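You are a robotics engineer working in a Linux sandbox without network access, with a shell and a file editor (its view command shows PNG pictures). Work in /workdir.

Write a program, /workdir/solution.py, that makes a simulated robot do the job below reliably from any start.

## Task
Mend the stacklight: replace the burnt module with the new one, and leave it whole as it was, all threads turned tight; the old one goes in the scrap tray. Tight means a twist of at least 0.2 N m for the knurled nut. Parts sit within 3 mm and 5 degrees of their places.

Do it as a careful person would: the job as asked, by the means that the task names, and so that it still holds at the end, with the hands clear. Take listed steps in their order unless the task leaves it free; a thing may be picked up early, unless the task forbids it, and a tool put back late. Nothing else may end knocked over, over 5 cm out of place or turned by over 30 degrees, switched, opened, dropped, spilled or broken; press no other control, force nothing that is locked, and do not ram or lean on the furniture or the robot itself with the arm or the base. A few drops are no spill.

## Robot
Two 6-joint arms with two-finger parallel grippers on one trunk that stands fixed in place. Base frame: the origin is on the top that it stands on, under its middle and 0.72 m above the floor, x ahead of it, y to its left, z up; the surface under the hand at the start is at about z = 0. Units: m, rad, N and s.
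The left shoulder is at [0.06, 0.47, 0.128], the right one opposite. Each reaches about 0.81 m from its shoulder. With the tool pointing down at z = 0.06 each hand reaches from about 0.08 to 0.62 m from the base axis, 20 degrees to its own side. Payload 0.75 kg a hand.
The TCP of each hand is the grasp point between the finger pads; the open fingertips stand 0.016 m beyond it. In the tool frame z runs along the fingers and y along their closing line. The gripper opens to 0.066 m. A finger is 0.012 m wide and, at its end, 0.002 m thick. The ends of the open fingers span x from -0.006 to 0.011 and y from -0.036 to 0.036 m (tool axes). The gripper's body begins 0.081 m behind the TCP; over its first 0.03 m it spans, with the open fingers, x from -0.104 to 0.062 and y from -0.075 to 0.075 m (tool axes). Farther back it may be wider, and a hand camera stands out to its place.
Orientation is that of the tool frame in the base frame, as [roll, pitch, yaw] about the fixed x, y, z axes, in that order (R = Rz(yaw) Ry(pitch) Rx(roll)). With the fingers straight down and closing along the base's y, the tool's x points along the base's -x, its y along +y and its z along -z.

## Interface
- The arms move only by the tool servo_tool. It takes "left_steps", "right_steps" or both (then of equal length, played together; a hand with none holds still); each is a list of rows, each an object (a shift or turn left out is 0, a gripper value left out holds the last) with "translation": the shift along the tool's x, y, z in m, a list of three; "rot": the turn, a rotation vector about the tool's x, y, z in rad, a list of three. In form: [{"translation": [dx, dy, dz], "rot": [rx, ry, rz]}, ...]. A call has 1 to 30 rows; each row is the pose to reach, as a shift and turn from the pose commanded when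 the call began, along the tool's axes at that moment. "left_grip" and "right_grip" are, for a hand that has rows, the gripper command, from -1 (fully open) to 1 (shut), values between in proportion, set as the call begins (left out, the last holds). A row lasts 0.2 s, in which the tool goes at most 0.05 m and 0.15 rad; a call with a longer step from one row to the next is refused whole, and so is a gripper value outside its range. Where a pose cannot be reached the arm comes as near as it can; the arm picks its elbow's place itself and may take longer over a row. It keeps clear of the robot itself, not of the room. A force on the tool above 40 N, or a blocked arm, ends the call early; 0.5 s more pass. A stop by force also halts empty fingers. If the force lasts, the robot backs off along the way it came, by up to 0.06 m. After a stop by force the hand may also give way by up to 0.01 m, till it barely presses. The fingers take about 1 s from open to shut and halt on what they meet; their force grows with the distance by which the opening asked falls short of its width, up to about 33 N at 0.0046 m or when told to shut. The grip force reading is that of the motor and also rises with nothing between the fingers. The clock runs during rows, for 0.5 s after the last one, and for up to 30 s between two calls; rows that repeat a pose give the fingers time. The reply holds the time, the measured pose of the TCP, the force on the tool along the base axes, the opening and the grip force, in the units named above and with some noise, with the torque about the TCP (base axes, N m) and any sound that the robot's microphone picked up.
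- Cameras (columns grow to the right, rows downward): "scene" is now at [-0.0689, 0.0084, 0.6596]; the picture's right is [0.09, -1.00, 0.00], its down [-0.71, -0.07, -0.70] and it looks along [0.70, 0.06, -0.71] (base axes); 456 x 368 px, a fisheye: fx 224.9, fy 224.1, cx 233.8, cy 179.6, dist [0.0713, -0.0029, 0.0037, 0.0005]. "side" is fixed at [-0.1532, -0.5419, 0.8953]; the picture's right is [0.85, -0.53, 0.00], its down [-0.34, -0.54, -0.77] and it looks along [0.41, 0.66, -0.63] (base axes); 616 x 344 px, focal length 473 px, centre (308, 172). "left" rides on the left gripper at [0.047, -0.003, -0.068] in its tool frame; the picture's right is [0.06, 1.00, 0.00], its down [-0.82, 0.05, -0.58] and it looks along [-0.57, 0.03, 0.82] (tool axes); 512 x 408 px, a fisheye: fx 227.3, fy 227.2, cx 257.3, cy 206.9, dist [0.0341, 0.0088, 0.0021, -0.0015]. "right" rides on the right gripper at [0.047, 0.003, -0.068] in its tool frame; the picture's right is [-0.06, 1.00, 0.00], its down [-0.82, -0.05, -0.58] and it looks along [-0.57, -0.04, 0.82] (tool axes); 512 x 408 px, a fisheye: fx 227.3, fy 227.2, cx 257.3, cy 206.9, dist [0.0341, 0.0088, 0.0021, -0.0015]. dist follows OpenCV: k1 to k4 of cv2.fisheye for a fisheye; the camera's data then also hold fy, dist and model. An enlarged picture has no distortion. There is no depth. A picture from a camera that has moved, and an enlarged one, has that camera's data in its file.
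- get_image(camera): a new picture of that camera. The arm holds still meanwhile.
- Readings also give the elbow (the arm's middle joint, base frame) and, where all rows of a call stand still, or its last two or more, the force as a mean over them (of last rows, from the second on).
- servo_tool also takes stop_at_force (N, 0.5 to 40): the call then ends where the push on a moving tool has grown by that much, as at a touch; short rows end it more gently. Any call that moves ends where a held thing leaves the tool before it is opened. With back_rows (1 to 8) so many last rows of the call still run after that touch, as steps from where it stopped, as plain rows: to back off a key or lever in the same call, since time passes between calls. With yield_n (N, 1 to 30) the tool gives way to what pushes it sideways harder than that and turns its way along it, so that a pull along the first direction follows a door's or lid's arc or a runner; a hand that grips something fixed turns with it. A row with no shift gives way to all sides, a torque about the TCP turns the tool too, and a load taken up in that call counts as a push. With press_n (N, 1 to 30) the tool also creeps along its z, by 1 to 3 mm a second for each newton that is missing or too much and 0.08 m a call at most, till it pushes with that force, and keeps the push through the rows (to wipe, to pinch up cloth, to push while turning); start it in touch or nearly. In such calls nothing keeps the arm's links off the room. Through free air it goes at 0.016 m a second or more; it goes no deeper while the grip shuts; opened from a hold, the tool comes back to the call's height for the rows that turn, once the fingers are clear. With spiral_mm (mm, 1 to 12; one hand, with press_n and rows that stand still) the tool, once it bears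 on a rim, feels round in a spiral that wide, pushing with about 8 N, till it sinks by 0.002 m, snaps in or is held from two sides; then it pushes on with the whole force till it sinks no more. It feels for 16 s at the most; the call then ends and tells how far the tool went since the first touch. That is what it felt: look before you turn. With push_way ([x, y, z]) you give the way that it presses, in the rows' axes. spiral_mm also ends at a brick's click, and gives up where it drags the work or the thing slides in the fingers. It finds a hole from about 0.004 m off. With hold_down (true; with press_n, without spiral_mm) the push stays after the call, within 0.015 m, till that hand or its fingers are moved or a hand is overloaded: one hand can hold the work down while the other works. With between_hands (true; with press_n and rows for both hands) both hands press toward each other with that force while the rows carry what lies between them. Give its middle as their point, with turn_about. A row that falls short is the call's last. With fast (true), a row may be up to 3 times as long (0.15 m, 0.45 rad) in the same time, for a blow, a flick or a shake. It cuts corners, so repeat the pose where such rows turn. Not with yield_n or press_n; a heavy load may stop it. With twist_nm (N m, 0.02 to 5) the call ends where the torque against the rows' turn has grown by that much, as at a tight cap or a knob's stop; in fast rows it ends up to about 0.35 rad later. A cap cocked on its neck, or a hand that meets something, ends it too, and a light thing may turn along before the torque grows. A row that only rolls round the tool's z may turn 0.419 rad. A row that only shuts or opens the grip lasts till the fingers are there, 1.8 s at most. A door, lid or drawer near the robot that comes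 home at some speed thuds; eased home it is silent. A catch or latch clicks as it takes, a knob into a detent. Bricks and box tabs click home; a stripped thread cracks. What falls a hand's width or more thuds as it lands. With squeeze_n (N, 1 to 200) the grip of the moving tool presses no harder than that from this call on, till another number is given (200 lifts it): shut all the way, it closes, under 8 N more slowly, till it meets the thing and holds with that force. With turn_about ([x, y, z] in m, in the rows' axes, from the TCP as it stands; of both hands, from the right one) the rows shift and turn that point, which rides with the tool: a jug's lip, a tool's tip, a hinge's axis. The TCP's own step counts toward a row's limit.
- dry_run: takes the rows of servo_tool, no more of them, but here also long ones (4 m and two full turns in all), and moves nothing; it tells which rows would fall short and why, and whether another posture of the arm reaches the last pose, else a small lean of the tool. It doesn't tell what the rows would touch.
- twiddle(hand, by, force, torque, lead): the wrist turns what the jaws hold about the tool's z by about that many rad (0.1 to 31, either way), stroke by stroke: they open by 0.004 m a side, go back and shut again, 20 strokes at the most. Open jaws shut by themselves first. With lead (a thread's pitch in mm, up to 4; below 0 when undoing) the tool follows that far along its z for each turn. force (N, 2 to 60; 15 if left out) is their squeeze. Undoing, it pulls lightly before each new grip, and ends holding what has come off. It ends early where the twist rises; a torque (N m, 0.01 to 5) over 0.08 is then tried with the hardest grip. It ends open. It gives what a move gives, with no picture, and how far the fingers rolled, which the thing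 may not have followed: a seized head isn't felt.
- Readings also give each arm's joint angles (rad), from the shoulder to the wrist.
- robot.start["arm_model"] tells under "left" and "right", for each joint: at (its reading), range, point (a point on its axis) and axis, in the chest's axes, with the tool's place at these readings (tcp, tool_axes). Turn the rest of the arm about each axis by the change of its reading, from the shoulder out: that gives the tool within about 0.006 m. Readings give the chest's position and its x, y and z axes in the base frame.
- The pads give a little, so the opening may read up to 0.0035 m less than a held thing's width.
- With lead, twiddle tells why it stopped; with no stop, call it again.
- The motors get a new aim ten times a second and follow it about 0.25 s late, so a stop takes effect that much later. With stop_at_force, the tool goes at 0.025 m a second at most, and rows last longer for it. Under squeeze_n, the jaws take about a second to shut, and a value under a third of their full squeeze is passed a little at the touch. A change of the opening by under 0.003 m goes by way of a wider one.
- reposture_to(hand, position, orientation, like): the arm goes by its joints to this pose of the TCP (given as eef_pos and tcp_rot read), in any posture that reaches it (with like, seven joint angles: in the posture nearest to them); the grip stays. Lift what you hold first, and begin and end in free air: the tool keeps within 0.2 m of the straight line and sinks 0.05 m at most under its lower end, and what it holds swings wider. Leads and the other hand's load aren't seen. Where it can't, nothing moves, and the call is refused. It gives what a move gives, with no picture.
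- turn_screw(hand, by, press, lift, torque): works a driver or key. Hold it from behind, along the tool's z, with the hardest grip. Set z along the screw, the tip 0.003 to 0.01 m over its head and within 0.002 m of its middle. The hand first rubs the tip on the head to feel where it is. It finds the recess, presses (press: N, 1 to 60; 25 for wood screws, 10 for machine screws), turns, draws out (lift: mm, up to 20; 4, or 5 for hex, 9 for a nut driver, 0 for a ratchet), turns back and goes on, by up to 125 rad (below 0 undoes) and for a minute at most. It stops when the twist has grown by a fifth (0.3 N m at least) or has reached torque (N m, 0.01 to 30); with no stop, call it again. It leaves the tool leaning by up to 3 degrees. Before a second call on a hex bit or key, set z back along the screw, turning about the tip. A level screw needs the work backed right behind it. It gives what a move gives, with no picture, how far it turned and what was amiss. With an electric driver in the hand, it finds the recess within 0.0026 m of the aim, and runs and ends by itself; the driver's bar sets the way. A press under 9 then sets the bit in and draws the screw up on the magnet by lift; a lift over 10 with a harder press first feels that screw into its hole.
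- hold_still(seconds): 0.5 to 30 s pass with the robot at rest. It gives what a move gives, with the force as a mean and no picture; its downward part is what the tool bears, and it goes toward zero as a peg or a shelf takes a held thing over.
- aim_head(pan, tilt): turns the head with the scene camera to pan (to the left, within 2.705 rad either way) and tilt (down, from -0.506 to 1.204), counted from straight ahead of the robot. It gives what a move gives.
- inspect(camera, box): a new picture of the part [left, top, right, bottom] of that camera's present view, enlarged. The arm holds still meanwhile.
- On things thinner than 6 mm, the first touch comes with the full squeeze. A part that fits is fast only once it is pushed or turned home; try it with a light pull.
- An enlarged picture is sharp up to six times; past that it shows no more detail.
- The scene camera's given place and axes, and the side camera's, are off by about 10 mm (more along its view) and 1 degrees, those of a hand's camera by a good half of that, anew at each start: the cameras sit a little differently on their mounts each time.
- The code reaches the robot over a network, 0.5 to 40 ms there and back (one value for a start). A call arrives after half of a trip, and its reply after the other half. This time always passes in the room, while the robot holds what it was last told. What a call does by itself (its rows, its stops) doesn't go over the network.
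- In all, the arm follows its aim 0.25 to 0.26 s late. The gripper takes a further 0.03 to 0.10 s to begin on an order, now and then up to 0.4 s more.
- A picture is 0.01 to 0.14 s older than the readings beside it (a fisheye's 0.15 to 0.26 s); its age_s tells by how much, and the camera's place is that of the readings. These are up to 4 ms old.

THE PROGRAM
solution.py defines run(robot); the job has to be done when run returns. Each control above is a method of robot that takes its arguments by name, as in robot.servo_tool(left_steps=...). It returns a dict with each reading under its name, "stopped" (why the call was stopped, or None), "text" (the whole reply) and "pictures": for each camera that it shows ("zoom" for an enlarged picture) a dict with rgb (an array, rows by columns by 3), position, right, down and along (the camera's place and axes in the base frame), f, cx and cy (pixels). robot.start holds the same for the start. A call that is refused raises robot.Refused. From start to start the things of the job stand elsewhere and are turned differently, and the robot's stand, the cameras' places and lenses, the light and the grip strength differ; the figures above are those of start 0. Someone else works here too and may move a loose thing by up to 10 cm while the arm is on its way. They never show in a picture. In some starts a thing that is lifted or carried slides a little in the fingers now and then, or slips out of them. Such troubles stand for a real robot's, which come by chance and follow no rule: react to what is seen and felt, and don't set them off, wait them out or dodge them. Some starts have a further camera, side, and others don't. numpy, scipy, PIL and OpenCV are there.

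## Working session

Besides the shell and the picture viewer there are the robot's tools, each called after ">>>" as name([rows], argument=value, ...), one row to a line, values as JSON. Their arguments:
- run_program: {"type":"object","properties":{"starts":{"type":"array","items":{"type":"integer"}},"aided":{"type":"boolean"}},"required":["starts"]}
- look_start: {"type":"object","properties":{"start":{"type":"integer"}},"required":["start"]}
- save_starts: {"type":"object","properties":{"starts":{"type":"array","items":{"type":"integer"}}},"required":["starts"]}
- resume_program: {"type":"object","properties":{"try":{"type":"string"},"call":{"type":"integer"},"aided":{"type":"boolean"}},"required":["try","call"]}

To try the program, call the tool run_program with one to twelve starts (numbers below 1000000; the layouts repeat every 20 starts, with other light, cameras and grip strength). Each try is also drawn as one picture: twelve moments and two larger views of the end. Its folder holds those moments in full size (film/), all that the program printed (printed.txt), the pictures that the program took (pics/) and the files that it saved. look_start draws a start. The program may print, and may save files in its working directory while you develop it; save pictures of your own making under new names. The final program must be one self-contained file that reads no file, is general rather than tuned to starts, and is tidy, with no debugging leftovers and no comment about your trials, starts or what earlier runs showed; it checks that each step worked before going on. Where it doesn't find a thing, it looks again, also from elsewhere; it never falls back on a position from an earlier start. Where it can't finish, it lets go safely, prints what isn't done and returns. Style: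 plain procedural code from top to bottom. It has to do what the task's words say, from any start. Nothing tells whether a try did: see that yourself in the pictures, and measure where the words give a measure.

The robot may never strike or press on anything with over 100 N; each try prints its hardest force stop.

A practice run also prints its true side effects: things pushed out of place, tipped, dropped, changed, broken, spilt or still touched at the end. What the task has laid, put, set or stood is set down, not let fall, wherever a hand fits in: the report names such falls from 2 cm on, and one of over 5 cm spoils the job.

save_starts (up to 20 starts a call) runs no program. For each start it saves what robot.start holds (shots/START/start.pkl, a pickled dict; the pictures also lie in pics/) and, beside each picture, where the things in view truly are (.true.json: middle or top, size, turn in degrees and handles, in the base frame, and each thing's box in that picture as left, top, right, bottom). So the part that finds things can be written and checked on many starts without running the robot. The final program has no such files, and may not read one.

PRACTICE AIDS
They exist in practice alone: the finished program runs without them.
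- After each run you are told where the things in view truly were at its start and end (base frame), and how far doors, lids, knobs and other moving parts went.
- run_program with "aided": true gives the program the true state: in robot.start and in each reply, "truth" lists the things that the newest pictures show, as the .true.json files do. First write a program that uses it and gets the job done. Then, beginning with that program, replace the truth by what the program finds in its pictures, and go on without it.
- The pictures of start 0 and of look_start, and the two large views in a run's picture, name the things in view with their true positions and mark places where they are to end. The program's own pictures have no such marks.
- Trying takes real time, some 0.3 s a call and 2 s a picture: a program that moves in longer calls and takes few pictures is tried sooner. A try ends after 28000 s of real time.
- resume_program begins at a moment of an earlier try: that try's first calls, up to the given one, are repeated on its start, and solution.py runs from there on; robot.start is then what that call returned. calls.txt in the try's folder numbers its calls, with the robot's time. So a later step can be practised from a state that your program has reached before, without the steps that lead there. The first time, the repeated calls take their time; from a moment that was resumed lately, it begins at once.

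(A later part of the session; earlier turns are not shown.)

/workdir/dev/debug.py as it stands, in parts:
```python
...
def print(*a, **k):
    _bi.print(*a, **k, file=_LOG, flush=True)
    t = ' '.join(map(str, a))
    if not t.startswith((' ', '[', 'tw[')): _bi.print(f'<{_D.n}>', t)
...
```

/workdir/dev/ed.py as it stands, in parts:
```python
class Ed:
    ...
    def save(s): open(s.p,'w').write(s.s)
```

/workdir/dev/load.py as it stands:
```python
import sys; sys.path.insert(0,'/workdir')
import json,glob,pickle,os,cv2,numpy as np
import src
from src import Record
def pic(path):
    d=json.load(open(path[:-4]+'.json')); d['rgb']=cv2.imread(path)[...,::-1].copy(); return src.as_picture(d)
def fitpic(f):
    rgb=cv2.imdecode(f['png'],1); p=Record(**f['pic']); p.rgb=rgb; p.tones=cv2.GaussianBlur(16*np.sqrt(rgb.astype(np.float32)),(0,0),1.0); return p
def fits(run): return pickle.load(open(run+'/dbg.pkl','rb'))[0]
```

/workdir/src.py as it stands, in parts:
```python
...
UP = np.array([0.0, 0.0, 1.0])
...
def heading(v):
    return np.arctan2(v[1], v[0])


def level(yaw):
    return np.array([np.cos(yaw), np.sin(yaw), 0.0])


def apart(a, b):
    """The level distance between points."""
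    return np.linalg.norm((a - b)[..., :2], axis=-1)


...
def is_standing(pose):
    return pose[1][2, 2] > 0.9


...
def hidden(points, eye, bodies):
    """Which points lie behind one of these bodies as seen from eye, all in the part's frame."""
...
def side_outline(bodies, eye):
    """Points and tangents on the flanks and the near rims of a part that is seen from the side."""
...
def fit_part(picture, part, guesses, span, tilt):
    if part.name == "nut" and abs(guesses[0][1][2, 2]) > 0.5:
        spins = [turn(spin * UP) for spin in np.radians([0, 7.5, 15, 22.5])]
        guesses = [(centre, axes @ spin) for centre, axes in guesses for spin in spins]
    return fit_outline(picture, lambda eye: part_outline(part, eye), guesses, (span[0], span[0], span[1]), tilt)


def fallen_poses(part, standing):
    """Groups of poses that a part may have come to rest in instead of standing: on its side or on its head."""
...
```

View /workdir/dev/m.png

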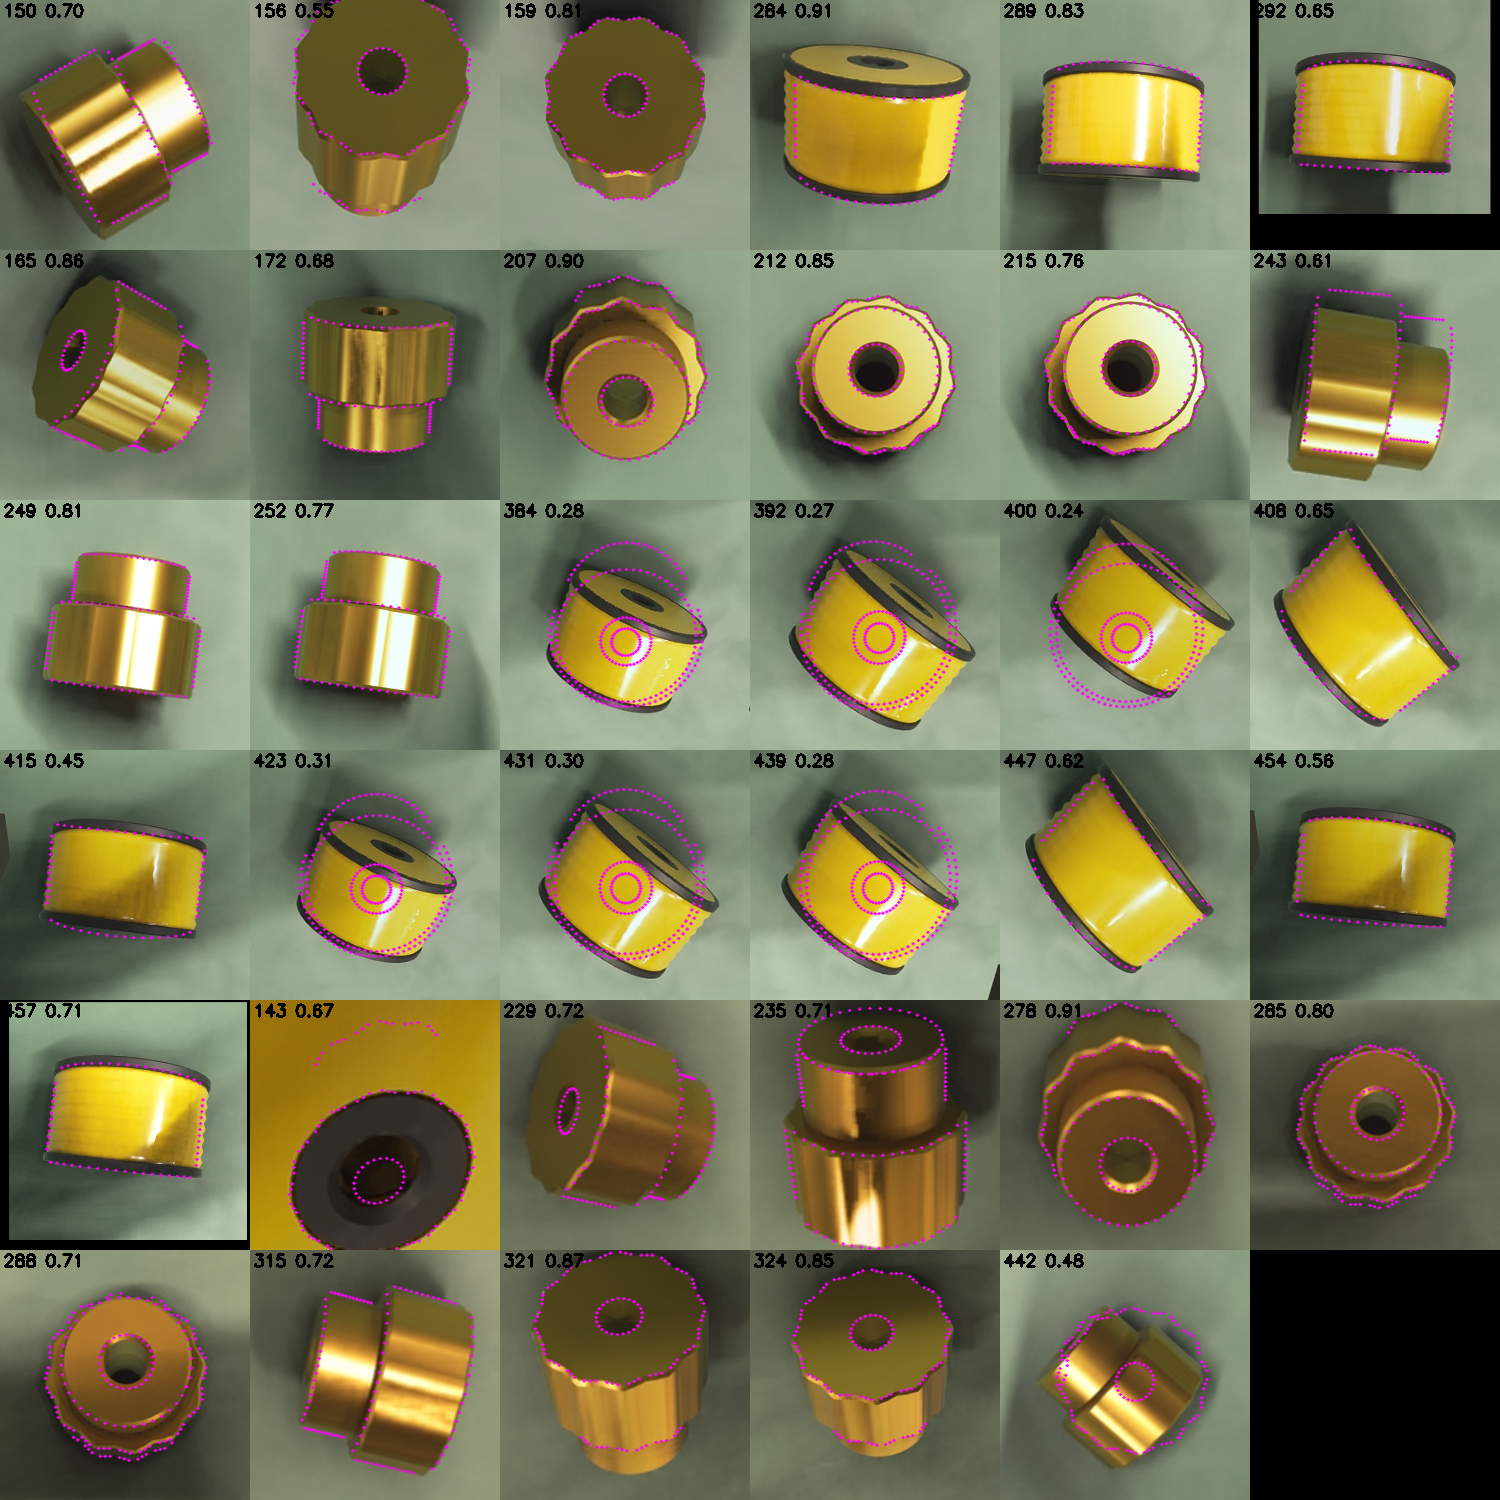

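```bash
cd /workdir && python3 - <<'EOF'
from dev.ed import Ed
e=Ed()
e.rep('# The product.','TRAY_FLOOR','''# The product. Its parts are made of cylinders (bodies). Rings are their circular edges that show from above or below,
# rims those that show from the side; all are (radius, how far below the top face). Flanks are (radius, from, to).
# A part's depth is how far down the fingertips take it.
RADIUS = 0.027
FLANGE = (0.042, 0.003)
ROD_TOP = 0.215
THREAD_START = 0.205
PITCH = 0.001
NUT = dict(height=0.022, radius=0.013, bodies=[(0.013, 0.0134), (0.01, 0.022)],
           rings=[(0.00345, 0), (0.004, 0.022), (0.0096, 0.022)], rims=[(0.0125, 0), (0.0126, 0.0134), (0.0097, 0.022)],
           flanks=[(0.0128, 0.0015, 0.012), (0.01, 0.015, 0.021)])
COVER = dict(height=0.011, radius=RADIUS, bodies=[(RADIUS, 0.011)], rings=[(0.0061, 0), (RADIUS, 0)],
             rims=[(RADIUS, 0), (RADIUS, 0.011)], flanks=[(RADIUS, 0.001, 0.01)])
BUZZER, MODULE = (dict(height=height, radius=RADIUS, bodies=[(RADIUS, height)],
                       rings=[(radius, below) for radius in (0.0051, 0.009, 0.0248, RADIUS) for below in (0, height)],
                       rims=[(RADIUS, below) for below in (0, 0.003, height - 0.003, height)],
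                       flanks=[(0.0262, 0.005, height - 0.005)]) for height in (0.022, 0.032))
PARTS = {
    "nut": dict(top=0.221, depth=0.014, colour="brass", **NUT),
    "cover": dict(top=0.199, depth=0.0075, colour="dark", **COVER),
    "buzzer": dict(top=0.188, depth=0.016, colour="grey", **BUZZER),
    "red module": dict(top=0.166, depth=0.020, colour="red", **MODULE),
    "burnt module": dict(top=0.134, depth=0.012, colour="brass", **MODULE),
    "new module": dict(top=0.134, depth=0.012, colour="yellow", **MODULE),
    "green module": dict(top=0.102, depth=0.012, colour="green", **MODULE),
}
''')
e.rep('def side_outline','def part_outline','''def side_outline(part, eye):
    """Points and tangents on the flanks and rims of a part that is seen from the side."""
    points, tangents = [], []
    for radius, start, end in part.flanks:
        half = np.arccos(radius / max(apart(eye, 0), radius))
        for angle in (heading(eye) - half, heading(eye) + half):
            points += [radius * level(angle) - below * UP for below in np.linspace(start, end, 14)]
            tangents += [UP] * 14
    near = np.arcsin(np.linspace(-0.88, 0.88, 18))
    for radius, below in part.rims:
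        for angle in heading(eye) + np.r_[near, near + np.pi]:
            points.append(radius * level(angle) - below * UP)
            tangents.append(level(angle + np.pi / 2))
    points, tangents = np.array(points), np.array(tangents)
    clear = ~hidden(points * [1.045, 1.045, 1], eye, part.bodies)
    return points[clear], tangents[clear]


''')
e.sub('side_outline(part.bodies, eye))','side_outline(part, eye))')
e.save()
EOF
cat > dev/t24.py <<'EOF'
from load import *
from src import *
import src
from multiprocessing import Pool
np.set_printoptions(precision=2,suppress=True,linewidth=200)
P={n:Record(name=n,**v) for n,v in PARTS.items()}
F=[]
for run in sorted(glob.glob('runs/028_start*'))+['runs/019_start3']:
  for f in fits(run):
    t=f.get('truth')
    if f['tag'] in P and t and 30<t.get('tilt',0)<120 and not f['held'] and np.linalg.norm(f['c'][:2]-t['centre'][:2])<0.03 and f['n'] not in (392,400,431,439): F.append(f)
def one(a):
    i,mode=a; f=F[i]; p=fitpic(f); part=P[f['tag']]
    if mode:
        logs=np.log(cv2.GaussianBlur(p.rgb.astype(np.float32),(0,0),1.5)+8); red=logs[...,0]-logs[...,1]; red-=np.median(red)
        p.tones=np.dstack([mode[0]*p.tones,mode[1]*np.clip(red,0,0.2)])
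    g=f['guess']
    if is_standing(g): r=max([fit_part(p,part,G,f['span'],0.08) for G in list(fallen_poses(part,g))[:2]],key=lambda r:r[1])
    else: r=fit_part(p,part,[g],f['span'],0.08)
    (c,A),q=r; return f"{q:.2f} {str(((c-A[:,2]*part.height/2-f['truth']['centre'])*1e3).round(0)):17s} {np.degrees(np.arccos(A[2,2])):3.0f}"
if __name__=='__main__':
  modes=[None,(0.25,300)]
  with Pool(2) as pool: R=pool.map(one,[(i,m) for i in range(len(F)) for m in modes])
  for i,f in enumerate(F): print(f['n'],f['tag'][:3],f['truth']['tilt'],' | '.join(R[len(modes)*i:len(modes)*(i+1)]))
EOF
time python3 dev/t24.py
```

```text
150 nut 71 0.79 [-0.  1. -2.]      71 | 0.73 [-0.  1. -2.]      70
156 nut 71 0.55 [-0. -2.  4.]      75 | 0.53 [-0. -1.  4.]      75
159 nut 71 0.81 [-2. -1. -0.]      72 | 0.80 [-2. -1.  0.]      72
284 new 90 0.92 [-1.  1.  1.]      90 | 0.82 [-2.  1. -0.]      90
289 new 90 0.79 [ 0.  1. -1.]      90 | 0.72 [ 0.  1. -1.]      90
292 new 90 0.70 [ 0.  1. -1.]      90 | 0.66 [ 0.  1. -0.]      90
165 nut 71 0.84 [-3.  4. -1.]      72 | 0.80 [-2.  4. -1.]      73
172 nut 71 0.71 [-1.  4. -1.]      72 | 0.61 [-1.  4.  2.]      72
243 nut 90 0.62 [ 2.  7. -7.]      72 | 0.75 [-2.  5.  0.]      90
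249 nut 90 0.77 [ 0.  1. -2.]      93 | 0.78 [1. 1. 1.]         90
252 nut 90 0.76 [-0.  1. -1.]      93 | 0.66 [-0.  1. -1.]      92
384 new 90 0.79 [-1.  5.  2.]      88 | 0.86 [-1.  5.  1.]      87
408 new 90 0.50 [-1.  6. -5.]      89 | 0.50 [-3.  3. -4.]      89
415 new 90 0.64 [ 5.  7. -1.]      91 | 0.49 [ 7.  5. -1.]      97
423 new 90 0.73 [-1.  5.  1.]      88 | 0.90 [-1.  5.  1.]      87
447 new 90 0.63 [-2.  4. -0.]      87 | 0.88 [-1.  4.  1.]      88
454 new 90 0.82 [ 4.  8. -1.]      88 | 0.61 [ 5.  8. -1.]      88
457 new 90 0.75 [ 5.  6. -1.]      88 | 0.70 [ 5.  6. -2.]      89
229 nut 71 0.77 [-4.  1. -0.]      74 | 0.71 [-4.  1. -0.]      74
235 nut 71 0.64 [-6. -5. -1.]      75 | 0.53 [-6. -5. -1.]      74
315 nut 90 0.76 [-4.  1. -0.]      87 | 0.67 [-5.  2. -1.]      86
321 nut 90 0.87 [-4. -8. -3.]      88 | 0.58 [-4. -8. -3.]      88
324 nut 90 0.85 [-3. -8. -2.]      88 | 0.64 [-3. -8. -2.]      88
442 nut 90 0.67 [11. 13. 17.]      88 | 0.68 [13. 13.  3.]      89
real	2m10.519s
user	3m38.497s
sys	0m8.073s
```

```bash
cd /workdir && wc -l src.py && sed -n 1,420p src.py
```

```text
1572 src.py
"""Mend the stacklight: strip it down to the burnt module, scrap that, fit the new one and rebuild it.

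Units are m, rad, N and s. A pose is a pair (position, axes). A part's pose is that of the middle of its top face.
"""
from contextlib import suppress
from types import SimpleNamespace as Record

import cv2
import numpy as np
from scipy.ndimage import maximum_filter
from scipy.optimize import least_squares
from scipy.spatial.transform import Rotation

UP = np.array([0.0, 0.0, 1.0])
HANDS = ("left", "right")

# The product. Its parts are made of cylinders (bodies). Rings are their circular edges that show from above or below,
# rims those that show from the side; all are (radius, how far below the top face). Flanks are (radius, from, to).
# A part's depth is how far down the fingertips take it.
RADIUS = 0.027
FLANGE = (0.042, 0.003)
ROD_TOP = 0.215
THREAD_START = 0.205
PITCH = 0.001
NUT = dict(height=0.022, radius=0.013, bodies=[(0.013, 0.0134), (0.01, 0.022)],
           rings=[(0.00345, 0), (0.004, 0.022), (0.0096, 0.022)], rims=[(0.0125, 0), (0.0126, 0.0134), (0.0097, 0.022)],
           flanks=[(0.0128, 0.0015, 0.012), (0.01, 0.015, 0.021)])
COVER = dict(height=0.011, radius=RADIUS, bodies=[(RADIUS, 0.011)], rings=[(0.0061, 0), (RADIUS, 0)],
             rims=[(RADIUS, 0), (RADIUS, 0.011)], flanks=[(RADIUS, 0.001, 0.01)])
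BUZZER, MODULE = (dict(height=height, radius=RADIUS, bodies=[(RADIUS, height)],
                       rings=[(radius, below) for radius in (0.0051, 0.009, 0.0248, RADIUS) for below in (0, height)],
                       rims=[(RADIUS, below) for below in (0, 0.003, height - 0.003, height)],
                       flanks=[(0.0262, 0.005, height - 0.005)]) for height in (0.022, 0.032))
PARTS = {
    "nut": dict(top=0.221, depth=0.014, colour="brass", **NUT),
    "cover": dict(top=0.199, depth=0.0075, colour="dark", **COVER),
    "buzzer": dict(top=0.188, depth=0.016, colour="grey", **BUZZER),
    "red module": dict(top=0.166, depth=0.020, colour="red", **MODULE),
    "burnt module": dict(top=0.134, depth=0.012, colour="brass", **MODULE),
    "new module": dict(top=0.134, depth=0.012, colour="yellow", **MODULE),
    "green module": dict(top=0.102, depth=0.012, colour="green", **MODULE),
}
TRAY_FLOOR = 0.004
TO_DO = dict(bench="take the {} off", tray="put the {} in the scrap tray", stack="put the {} on",
             tight="screw the {} tight")

# The wrist's twist at which the nut counts as tight, with a margin over the 0.2 N m that the job asks for, and the
# lesser twist that will do where the fingers keep sliding on it.
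TIGHT = 0.35
FIRM = 0.27
FINE_TURN = 0.08
TOUCH = 5.0
TIPPING_LEAN = np.radians(36)

# The hand, in its tool frame. Boxes are (x from, x to, |y| from, |y| to, z from, z to).
TIP = 0.016
TIP_X = (-0.0017, 0.0083)
OPENING = 0.0663
HAND_BOXES = np.array([
    (-0.006, 0.011, 0.033, 0.040, 0.004, TIP),
    (-0.015, 0.016, 0.033, 0.052, -0.020, 0.004),
    (-0.035, 0.030, 0.033, 0.075, -0.081, -0.020),
    (0.025, 0.070, -0.025, 0.025, -0.081, -0.058),
    (-0.104, 0.062, -0.075, 0.075, -0.111, -0.081),
    (-0.110, 0.065, -0.085, 0.085, -0.160, -0.111),
])
FOREARM_RADIUS = 0.04
NEAREST_WALL = 0.115

# The top-down map of the bench.
CELL = 0.003
GRID = np.stack(np.meshgrid(np.arange(-0.1, 0.7, CELL), np.arange(-0.6, 0.6, CELL), [0.0], indexing="ij"), -1)[:, :, 0]


class GiveUp(Exception):
    """The job cannot be finished."""


class Setback(Exception):
    """A step failed in a way that a fresh look and a new attempt may put right."""


# ---------------------------------------------------------------- geometry

def unit(v):
    return v / np.maximum(np.linalg.norm(v, axis=-1, keepdims=True), 1e-12)


def turn(vector):
    return Rotation.from_rotvec(vector).as_matrix()


def turn_vector(axes):
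    return Rotation.from_matrix(axes).as_rotvec()


def swing(a, b):
    """The least turn that takes the direction a to the direction b."""
    return turn(unit(np.cross(a, b)) * np.arctan2(np.linalg.norm(np.cross(a, b)), a @ b))


def facing(yaw, lean):
    """Tool axes with the fingers down, their tips leaning out towards the heading yaw."""
    return turn(yaw * UP) @ turn([0, -lean, 0]) @ np.diag([-1.0, 1.0, -1.0])


def heading(v):
    return np.arctan2(v[1], v[0])


def level(yaw):
    return np.array([np.cos(yaw), np.sin(yaw), 0.0])


def apart(a, b):
    """The level distance between points."""
    return np.linalg.norm((a - b)[..., :2], axis=-1)


def circle(count):
    angles = np.linspace(0, 2 * np.pi, count, endpoint=False)
    return np.c_[np.cos(angles), np.sin(angles), np.zeros(count)]


def above(pose, height):
    return pose[0] + height * UP, pose[1]


def is_standing(pose):
    return pose[1][2, 2] > 0.9


def between(a, b, shares):
    """Poses on the straight way from pose a to pose b."""
    whole = turn_vector(b[1] @ a[1].T)
    return [(a[0] + s * (b[0] - a[0]), turn(s * whole) @ a[1]) for s in shares]


def steps_between(a, b, shift, angle):
    """How many steps of at most that shift and angle lead from pose a to pose b."""
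    turned = np.linalg.norm(turn_vector(b[1] @ a[1].T))
    return int(np.ceil(max(np.linalg.norm(b[0] - a[0]) / shift, turned / angle, 1)))


# ---------------------------------------------------------------- fitting outlines to a picture

def as_picture(data):
    return Record(rgb=data["rgb"], position=np.array(data["position"], float),
                  axes=np.array([data["right"], data["down"], data["along"]], float).T,
                  focal=np.array([data["f"], data.get("fy", data["f"])]), middle=np.array([data["cx"], data["cy"]]),
                  dist=data["dist"] if data.get("model") == "fisheye" else None,
                  tones=cv2.GaussianBlur(16 * np.sqrt(data["rgb"].astype(np.float32)), (0, 0), 1.0))


def pixels(picture, points):
    """Where points show in a picture, as (column, row) of its array."""
    seen = (points - picture.position) @ picture.axes
    if picture.dist is None:
        scale = 1 / np.maximum(seen[..., 2], 1e-3)
    else:
        off = np.maximum(np.linalg.norm(seen[..., :2], axis=-1), 1e-9)
        angle = np.minimum(np.arctan2(off, seen[..., 2]), 1.6)
        scale = angle * (1 + sum(k * angle ** (2 * i + 2) for i, k in enumerate(picture.dist))) / off
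    return picture.middle - 0.5 + picture.focal * seen[..., :2] * scale[..., None]


def sample(image, where):
    where = where.astype(np.float32)
    return cv2.remap(image, where[..., 0], where[..., 1], cv2.INTER_LINEAR)


def in_view(picture, where):
    return np.all((where > 3) & (where < np.array(picture.rgb.shape[1::-1]) - 4), axis=-1)


def edge_lines(picture, points, tangents):
    """The pixels of points on an outline, and the outline's normals there."""
    where = pixels(picture, points)
    along = unit(pixels(picture, points + 1e-4 * tangents) - where)
    return where, np.c_[along[:, 1], -along[:, 0]]


def finger_outline():
    """Points and tangents on the edges of the open fingertips, in the tool frame."""
    points, tangents = [], []
    for side in (-1, 1):
        far, near = (np.array([x, side * OPENING / 2, TIP]) for x in TIP_X)
        for corner, way, length in ((far, [1, 0, 0], 0.008), (far, [-0.37, 0.104 * side, -1], 0.02),
                                    (near + [0, 0.0018 * side, 0], [0.19, 0.46 * side, -1], 0.02)):
            points.append(corner + np.outer(np.linspace(0.002, length, 14), way))
            tangents.append(np.tile(way, (14, 1)))
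    return np.vstack(points), np.vstack(tangents)


def hidden(points, eye, bodies):
    """Which points lie behind one of these bodies as seen from eye, all in the part's frame."""
    sight = eye - points + 1e-9
    nearest = -(points * sight)[:, :2].sum(1) / (sight[:, :2] ** 2).sum(1)
    behind = np.zeros(len(points), bool)
    for radius, below in bodies:
        enter, leave = np.sort((np.array([5e-5 - below, -5e-5]) - points[:, 2:]) / sight[:, 2:]).clip(0, 1).T
        passing = apart(points + np.clip(nearest, enter, leave)[:, None] * sight, 0)
        behind |= (leave > enter) & (passing < radius - 1e-6)
    return behind


def ring_outline(rings, bodies, eye):
    """Points and tangents on those arcs of a round part's rings that show clearly from eye, in the part's frame."""
    points, tangents = [], []
    for radius, below in rings:
        out = circle(int(72 * np.sqrt(radius / RADIUS)))
        ring = radius * out - below * UP
        clear = ~hidden(ring, eye, bodies)
        if radius == RADIUS and (eye[2] < -below if below else eye[2] > 0):
            clear &= ((eye - ring) * out).sum(1) < 0
        points.append(ring[clear])
        tangents.append(np.cross(UP, out[clear]))
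    return np.vstack(points), np.vstack(tangents)


def knurl_outline(nut, eye):
    """Points and tangents on the twelve-pointed edges of the nut's knurl."""
    corners = circle(24) * np.tile([0.013, 0.0121], 12)[:, None]
    sides = np.roll(corners, -1, axis=0) - corners
    star = np.vstack([corners + share * sides for share in (0.25, 0.5, 0.75)])
    near, below = unit(star) @ unit(eye * [1, 1, 0]) > 0.7, nut.bodies[0][1]
    points, tangents = np.vstack([star, star - below * UP]), np.tile(unit(sides), (6, 1))
    clear = np.r_[near | (eye[2] > 0), near | (eye[2] < -below)] & ~hidden(points, eye, nut.bodies[1:])
    return points[clear], tangents[clear]


def side_outline(part, eye):
    """Points and tangents on the flanks and rims of a part that is seen from the side."""
    points, tangents = [], []
    for radius, start, end in part.flanks:
        half = np.arccos(radius / max(apart(eye, 0), radius))
        for angle in (heading(eye) - half, heading(eye) + half):
            points += [radius * level(angle) - below * UP for below in np.linspace(start, end, 14)]
            tangents += [UP] * 14
    near = np.arcsin(np.linspace(-0.88, 0.88, 18))
    for radius, below in part.rims:
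        for angle in heading(eye) + np.r_[near, near + np.pi]:
            points.append(radius * level(angle) - below * UP)
            tangents.append(level(angle + np.pi / 2))
    points, tangents = np.array(points), np.array(tangents)
    clear = ~hidden(points * [1.045, 1.045, 1], eye, part.bodies)
    return points[clear], tangents[clear]


def part_outline(part, eye):
    """Points and tangents on the edges that a part shows to an eye, in the part's frame."""
    rise = abs(unit(eye + part.height / 2 * UP)[2])
    pieces = [ring_outline(part.rings, part.bodies, eye)] if rise > 0.4 else []
    if rise < 0.65:
        pieces.append(side_outline(part, eye))
    elif part.name == "nut":
        pieces.append(knurl_outline(part, eye))
    return tuple(np.vstack(piece) for piece in zip(*pieces))


def best_shifts(picture, points, tangents, span, step):
    """The few shifts within span that lay an outline best on the picture's edges, each with its score."""
    down, right = np.gradient(picture.tones, axis=(0, 1))
    xx, yy, xy = (right * right).sum(2), (down * down).sum(2), (right * down).sum(2)
    strength = np.sqrt(xx + yy) + 1e-3
    field = np.dstack([xx - yy, 2 * xy]) / (strength * (strength + 5))[..., None]
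    blur = 0.6 * step * picture.focal[0] / np.linalg.norm(points.mean(0) - picture.position)
    field = cv2.GaussianBlur(field, (0, 0), max(blur, 0.7))
    ticks = [d * np.arange(-np.ceil(s / d), np.ceil(s / d) + 1) for s, d in zip(span, (step, step, 1.5 * step))]
    shifts = np.stack(np.meshgrid(*ticks, indexing="ij"), -1)
    nx, ny = edge_lines(picture, points, tangents)[1].T
    wanted = np.c_[nx * nx - ny * ny, 2 * nx * ny]
    score = np.array([(sample(field, pixels(picture, layer.reshape(-1, 1, 3) + points)) * wanted).sum((1, 2))
                      for layer in shifts]).reshape(shifts.shape[:3])
    peaks = score == maximum_filter(score, 3)
    return sorted(zip(score[peaks], shifts[peaks]), key=lambda peak: -peak[0])[:4]


def snap_to_edges(picture, outline, pose, tilt):
    """Refines a pose, which may tilt by about that much. Gives it and the share of the outline that lies on edges."""
    centre, axes = pose
    for reach in (7, 4, 2.5, 2):
        points, tangents = outline((picture.position - centre) @ axes)
        where, normals = edge_lines(picture, centre + points @ axes.T, tangents @ axes.T)
        shown = in_view(picture, where)
        if shown.sum() < 20:
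            return (centre, axes), 0.0
        points, where, normals = points[shown], where[shown], normals[shown]
        offsets = np.arange(-reach - 1.5, reach + 1.6, 0.5)
        profile = sample(picture.tones, where[:, None] + offsets[:, None] * normals[:, None])
        slope = np.linalg.norm(profile[:, 4:] - profile[:, :-4], axis=2) / 2
        before, at, after, offsets = slope[:, :-2], slope[:, 1:-1], slope[:, 2:], offsets[3:-3]
        crests = (at >= before) & (at >= after)
        best = np.argmax(crests * np.sqrt(np.minimum(at, 12)) * np.exp(-(offsets / reach) ** 2), axis=1)
        before, at, after = (values[np.arange(len(best)), best] for values in (before, at, after))
        fine = 0.25 * np.clip((before - after) / np.minimum(before - 2 * at + after, -1e-6), -1, 1)
        edges = where + (offsets[best] + fine)[:, None] * normals
        weight = np.clip((at - 1) / 3, 0, 1) * crests.any(1)

        def misses(change):
            moved = centre + change[:3] + points @ (turn(change[3:]) @ axes).T
            return ((pixels(picture, moved) - edges) * normals).sum(1)

        def costs(change):
            tilted = turn(change[3:]) @ axes[:, 2] - pose[1][:, 2]
            return np.r_[weight * misses(change), change[:3] / 0.01, change[3:] / 0.1, tilted / tilt]

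        change = least_squares(costs, np.zeros(6), loss="cauchy", f_scale=max(0.5, reach / 5),
                               x_scale=[1e-3] * 3 + [1e-2] * 3, max_nfev=12).x
        support = float(np.sum(weight * (np.abs(misses(change)) < 1.3)) / len(shown))
        centre, axes = centre + change[:3], turn(change[3:]) @ axes
    return (centre, axes), support


def fit_outline(picture, outline, guesses, span, tilt):
    """The pose within span of one of the guesses at which an outline fits the picture best, and how well (0 to 1)."""
    starts, step = [], np.clip(span[0] / 10, 0.001, 0.002)
    for centre, axes in guesses:
        points, tangents = outline((picture.position - centre) @ axes)
        starts += [(score / len(points), (centre + shift, axes))
                   for score, shift in best_shifts(picture, centre + points @ axes.T, tangents @ axes.T, span, step)]
    starts.sort(key=lambda start: -start[0])
    fits = [snap_to_edges(picture, outline, start, tilt) for _, start in starts[:4 + len(guesses) // 2]]
    return max(fits, key=lambda fit: fit[1])


# ---------------------------------------------------------------- reading the bench by its colours

def colour_masks(picture):
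    """Masks of the colours that matter, with the light's cast taken from the pale green mat."""
    logs = np.log(cv2.GaussianBlur(picture.rgb.astype(np.float32), (0, 0), 0.7) + 8)
    tints = np.dstack([logs[..., 0] - logs[..., 1], logs[..., 2] - logs[..., 1], logs.max(2)])
    bench = sample(tints, pixels(picture, GRID[50:170:3, 70:330:3])).reshape(-1, 3)
    pale = bench[(bench[:, 0] < -0.04) & (bench[:, 0] > -0.3) & (bench[:, 1] < 0) & (bench[:, 2] > 4)]
    cast = np.median(pale, axis=0) if len(pale) > 50 else np.array([-0.12, -0.18, 5.05])
    red, blue, light = (tints - cast - [0.16, 0.16, 0]).transpose(2, 0, 1)
    mat = (abs(red + 0.17) < 0.1) & (abs(blue + 0.16) < 0.15) & (light > -1)
    plain = ~mat & (abs(red) < 0.2) & (abs(blue + 0.05) < 0.25)
    masks = dict(mat=mat, white=plain & (light > 0.1), dark=plain & (light < -0.35), grey=plain & (light < 0.3),
                 red=(red > 0.6) & (blue > -0.5), green=(red < -0.45) & (blue < -0.2), blue=(blue > 0.2) & (red < -0.2),
                 yellow=(blue < -0.6) & (abs(red - 0.03) < 0.15) & (light > -0.1),
                 brass=(blue < -0.45) & (red > 0.13) & (red < 0.6) & (light < 0.25))
    return {name: mask.astype(np.float32) for name, mask in masks.items()}


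def top_view(picture, mask, height):
    """A mask as a map of the bench, for things that stand that high."""
    return sample(mask, pixels(picture, GRID + height * UP))


def mean_around(chart, inner, outer):
    """For each cell of a map, its mean over a ring about that cell."""
    ticks = CELL * np.arange(-int(outer / CELL), int(outer / CELL) + 1)
    radii = np.hypot(*np.meshgrid(ticks, ticks))
    kernel = ((radii >= inner) & (radii <= outer)).astype(np.float32)
    return cv2.filter2D(chart, -1, kernel / kernel.sum())


def best_cell(score):
    cell = np.unravel_index(np.argmax(score), score.shape)
    return GRID[cell].copy(), score[cell]


def spot_stacklight(picture):
    """The foot of the column that shows red above green, or None."""
    masks = colour_masks(picture)
    wall = GRID + 0.8 * RADIUS * unit((picture.position - GRID) * [1, 1, 0])
    bands = [mean_around(sample(masks[colour], pixels(picture, wall + height * UP)), 0, 0.018)
             for colour, height in (("red", 0.150), ("green", 0.086))]
    foot, score = best_cell(bands[0] * bands[1])
    return foot if score > 0.08 else None


def spot_tray(picture):
    """The middle of the blue tray's floor, or None where it doesn't show whole."""
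    blue = top_view(picture, colour_masks(picture)["blue"], 0.02) > 0.5
    blue = cv2.morphologyEx(blue.astype(np.uint8), cv2.MORPH_OPEN, np.ones((3, 3), np.uint8))
    for contour in cv2.findContours(blue, cv2.RETR_EXTERNAL, cv2.CHAIN_APPROX_NONE)[0]:
        (column, row), sides, _ = cv2.minAreaRect(contour)
        if min(sides) * CELL > 0.095 and max(sides) * CELL < 0.15 and cv2.contourArea(contour) * CELL ** 2 > 0.008:
            return GRID[0, 0] + [row * CELL, column * CELL, TRAY_FLOOR]
    return None


def leaflet_points(picture):
    """Points on the sloping white boards that stand behind the work."""
    white = top_view(picture, colour_masks(picture)["white"], 0) * (GRID[..., 0] > 0.25)
    white = cv2.morphologyEx((white > 0.5).astype(np.uint8), cv2.MORPH_OPEN, np.ones((5, 5), np.uint8))
    labels = cv2.connectedComponents(white)[1]
    white = np.isin(labels, labels[-12:]) & (labels > 0)
    front = np.where(white.any(0), GRID[white.argmax(0), 0, 0], 1.0)
    front = -maximum_filter(-front, 15)
    return np.array([[x + 0.73 * z, y, z] for x, y in zip(front[::6], GRID[0, ::6, 1])
                     for z in np.arange(0, 0.28, 0.027)])


def room_outboard(picture, arm):
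    """How far the mat reaches beyond an arm's shoulder, where a wall may stand."""
    out = np.arange(0, 0.4, 0.005)
    lines = [[[x, arm.shoulder[1] + np.sign(arm.shoulder[1]) * y, 0] for y in out] for x in np.arange(0.15, 0.7, 0.01)]
    mat = sample(colour_masks(picture)["mat"], pixels(picture, np.array(lines))).mean(0)
    return max([NEAREST_WALL, *out[mat > 0.15]])


def hide_stacklight(picture, foot, mask):
    """A mask without what the stacklight covers."""
    column = np.vstack([foot + (RADIUS + 0.006) * circle(16) + z * UP for z in (0.0, 0.23)])
    return cv2.fillConvexPoly(mask.copy(), cv2.convexHull(np.round(pixels(picture, column)).astype(np.int32)), 0)


def spot_part(job, picture, part):
    """The likeliest places of a loose part, best first."""
    masks = colour_masks(picture)
    own = top_view(picture, hide_stacklight(picture, job.foot, masks[part.colour]), 0.75 * part.height)
    mat = top_view(picture, masks["mat"], 0.75 * part.height)
    ground = np.maximum(mat, top_view(picture, masks["blue"], 0.75 * part.height))
    inner, outer = part.radius + 0.008, part.radius + 0.02
    score = mean_around(own - 0.5 * mat, 0, part.radius) - mean_around(own, inner, outer)
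    score[mean_around(ground, inner, outer) < 0.15] = 0
    for other in job.parts.values():
```

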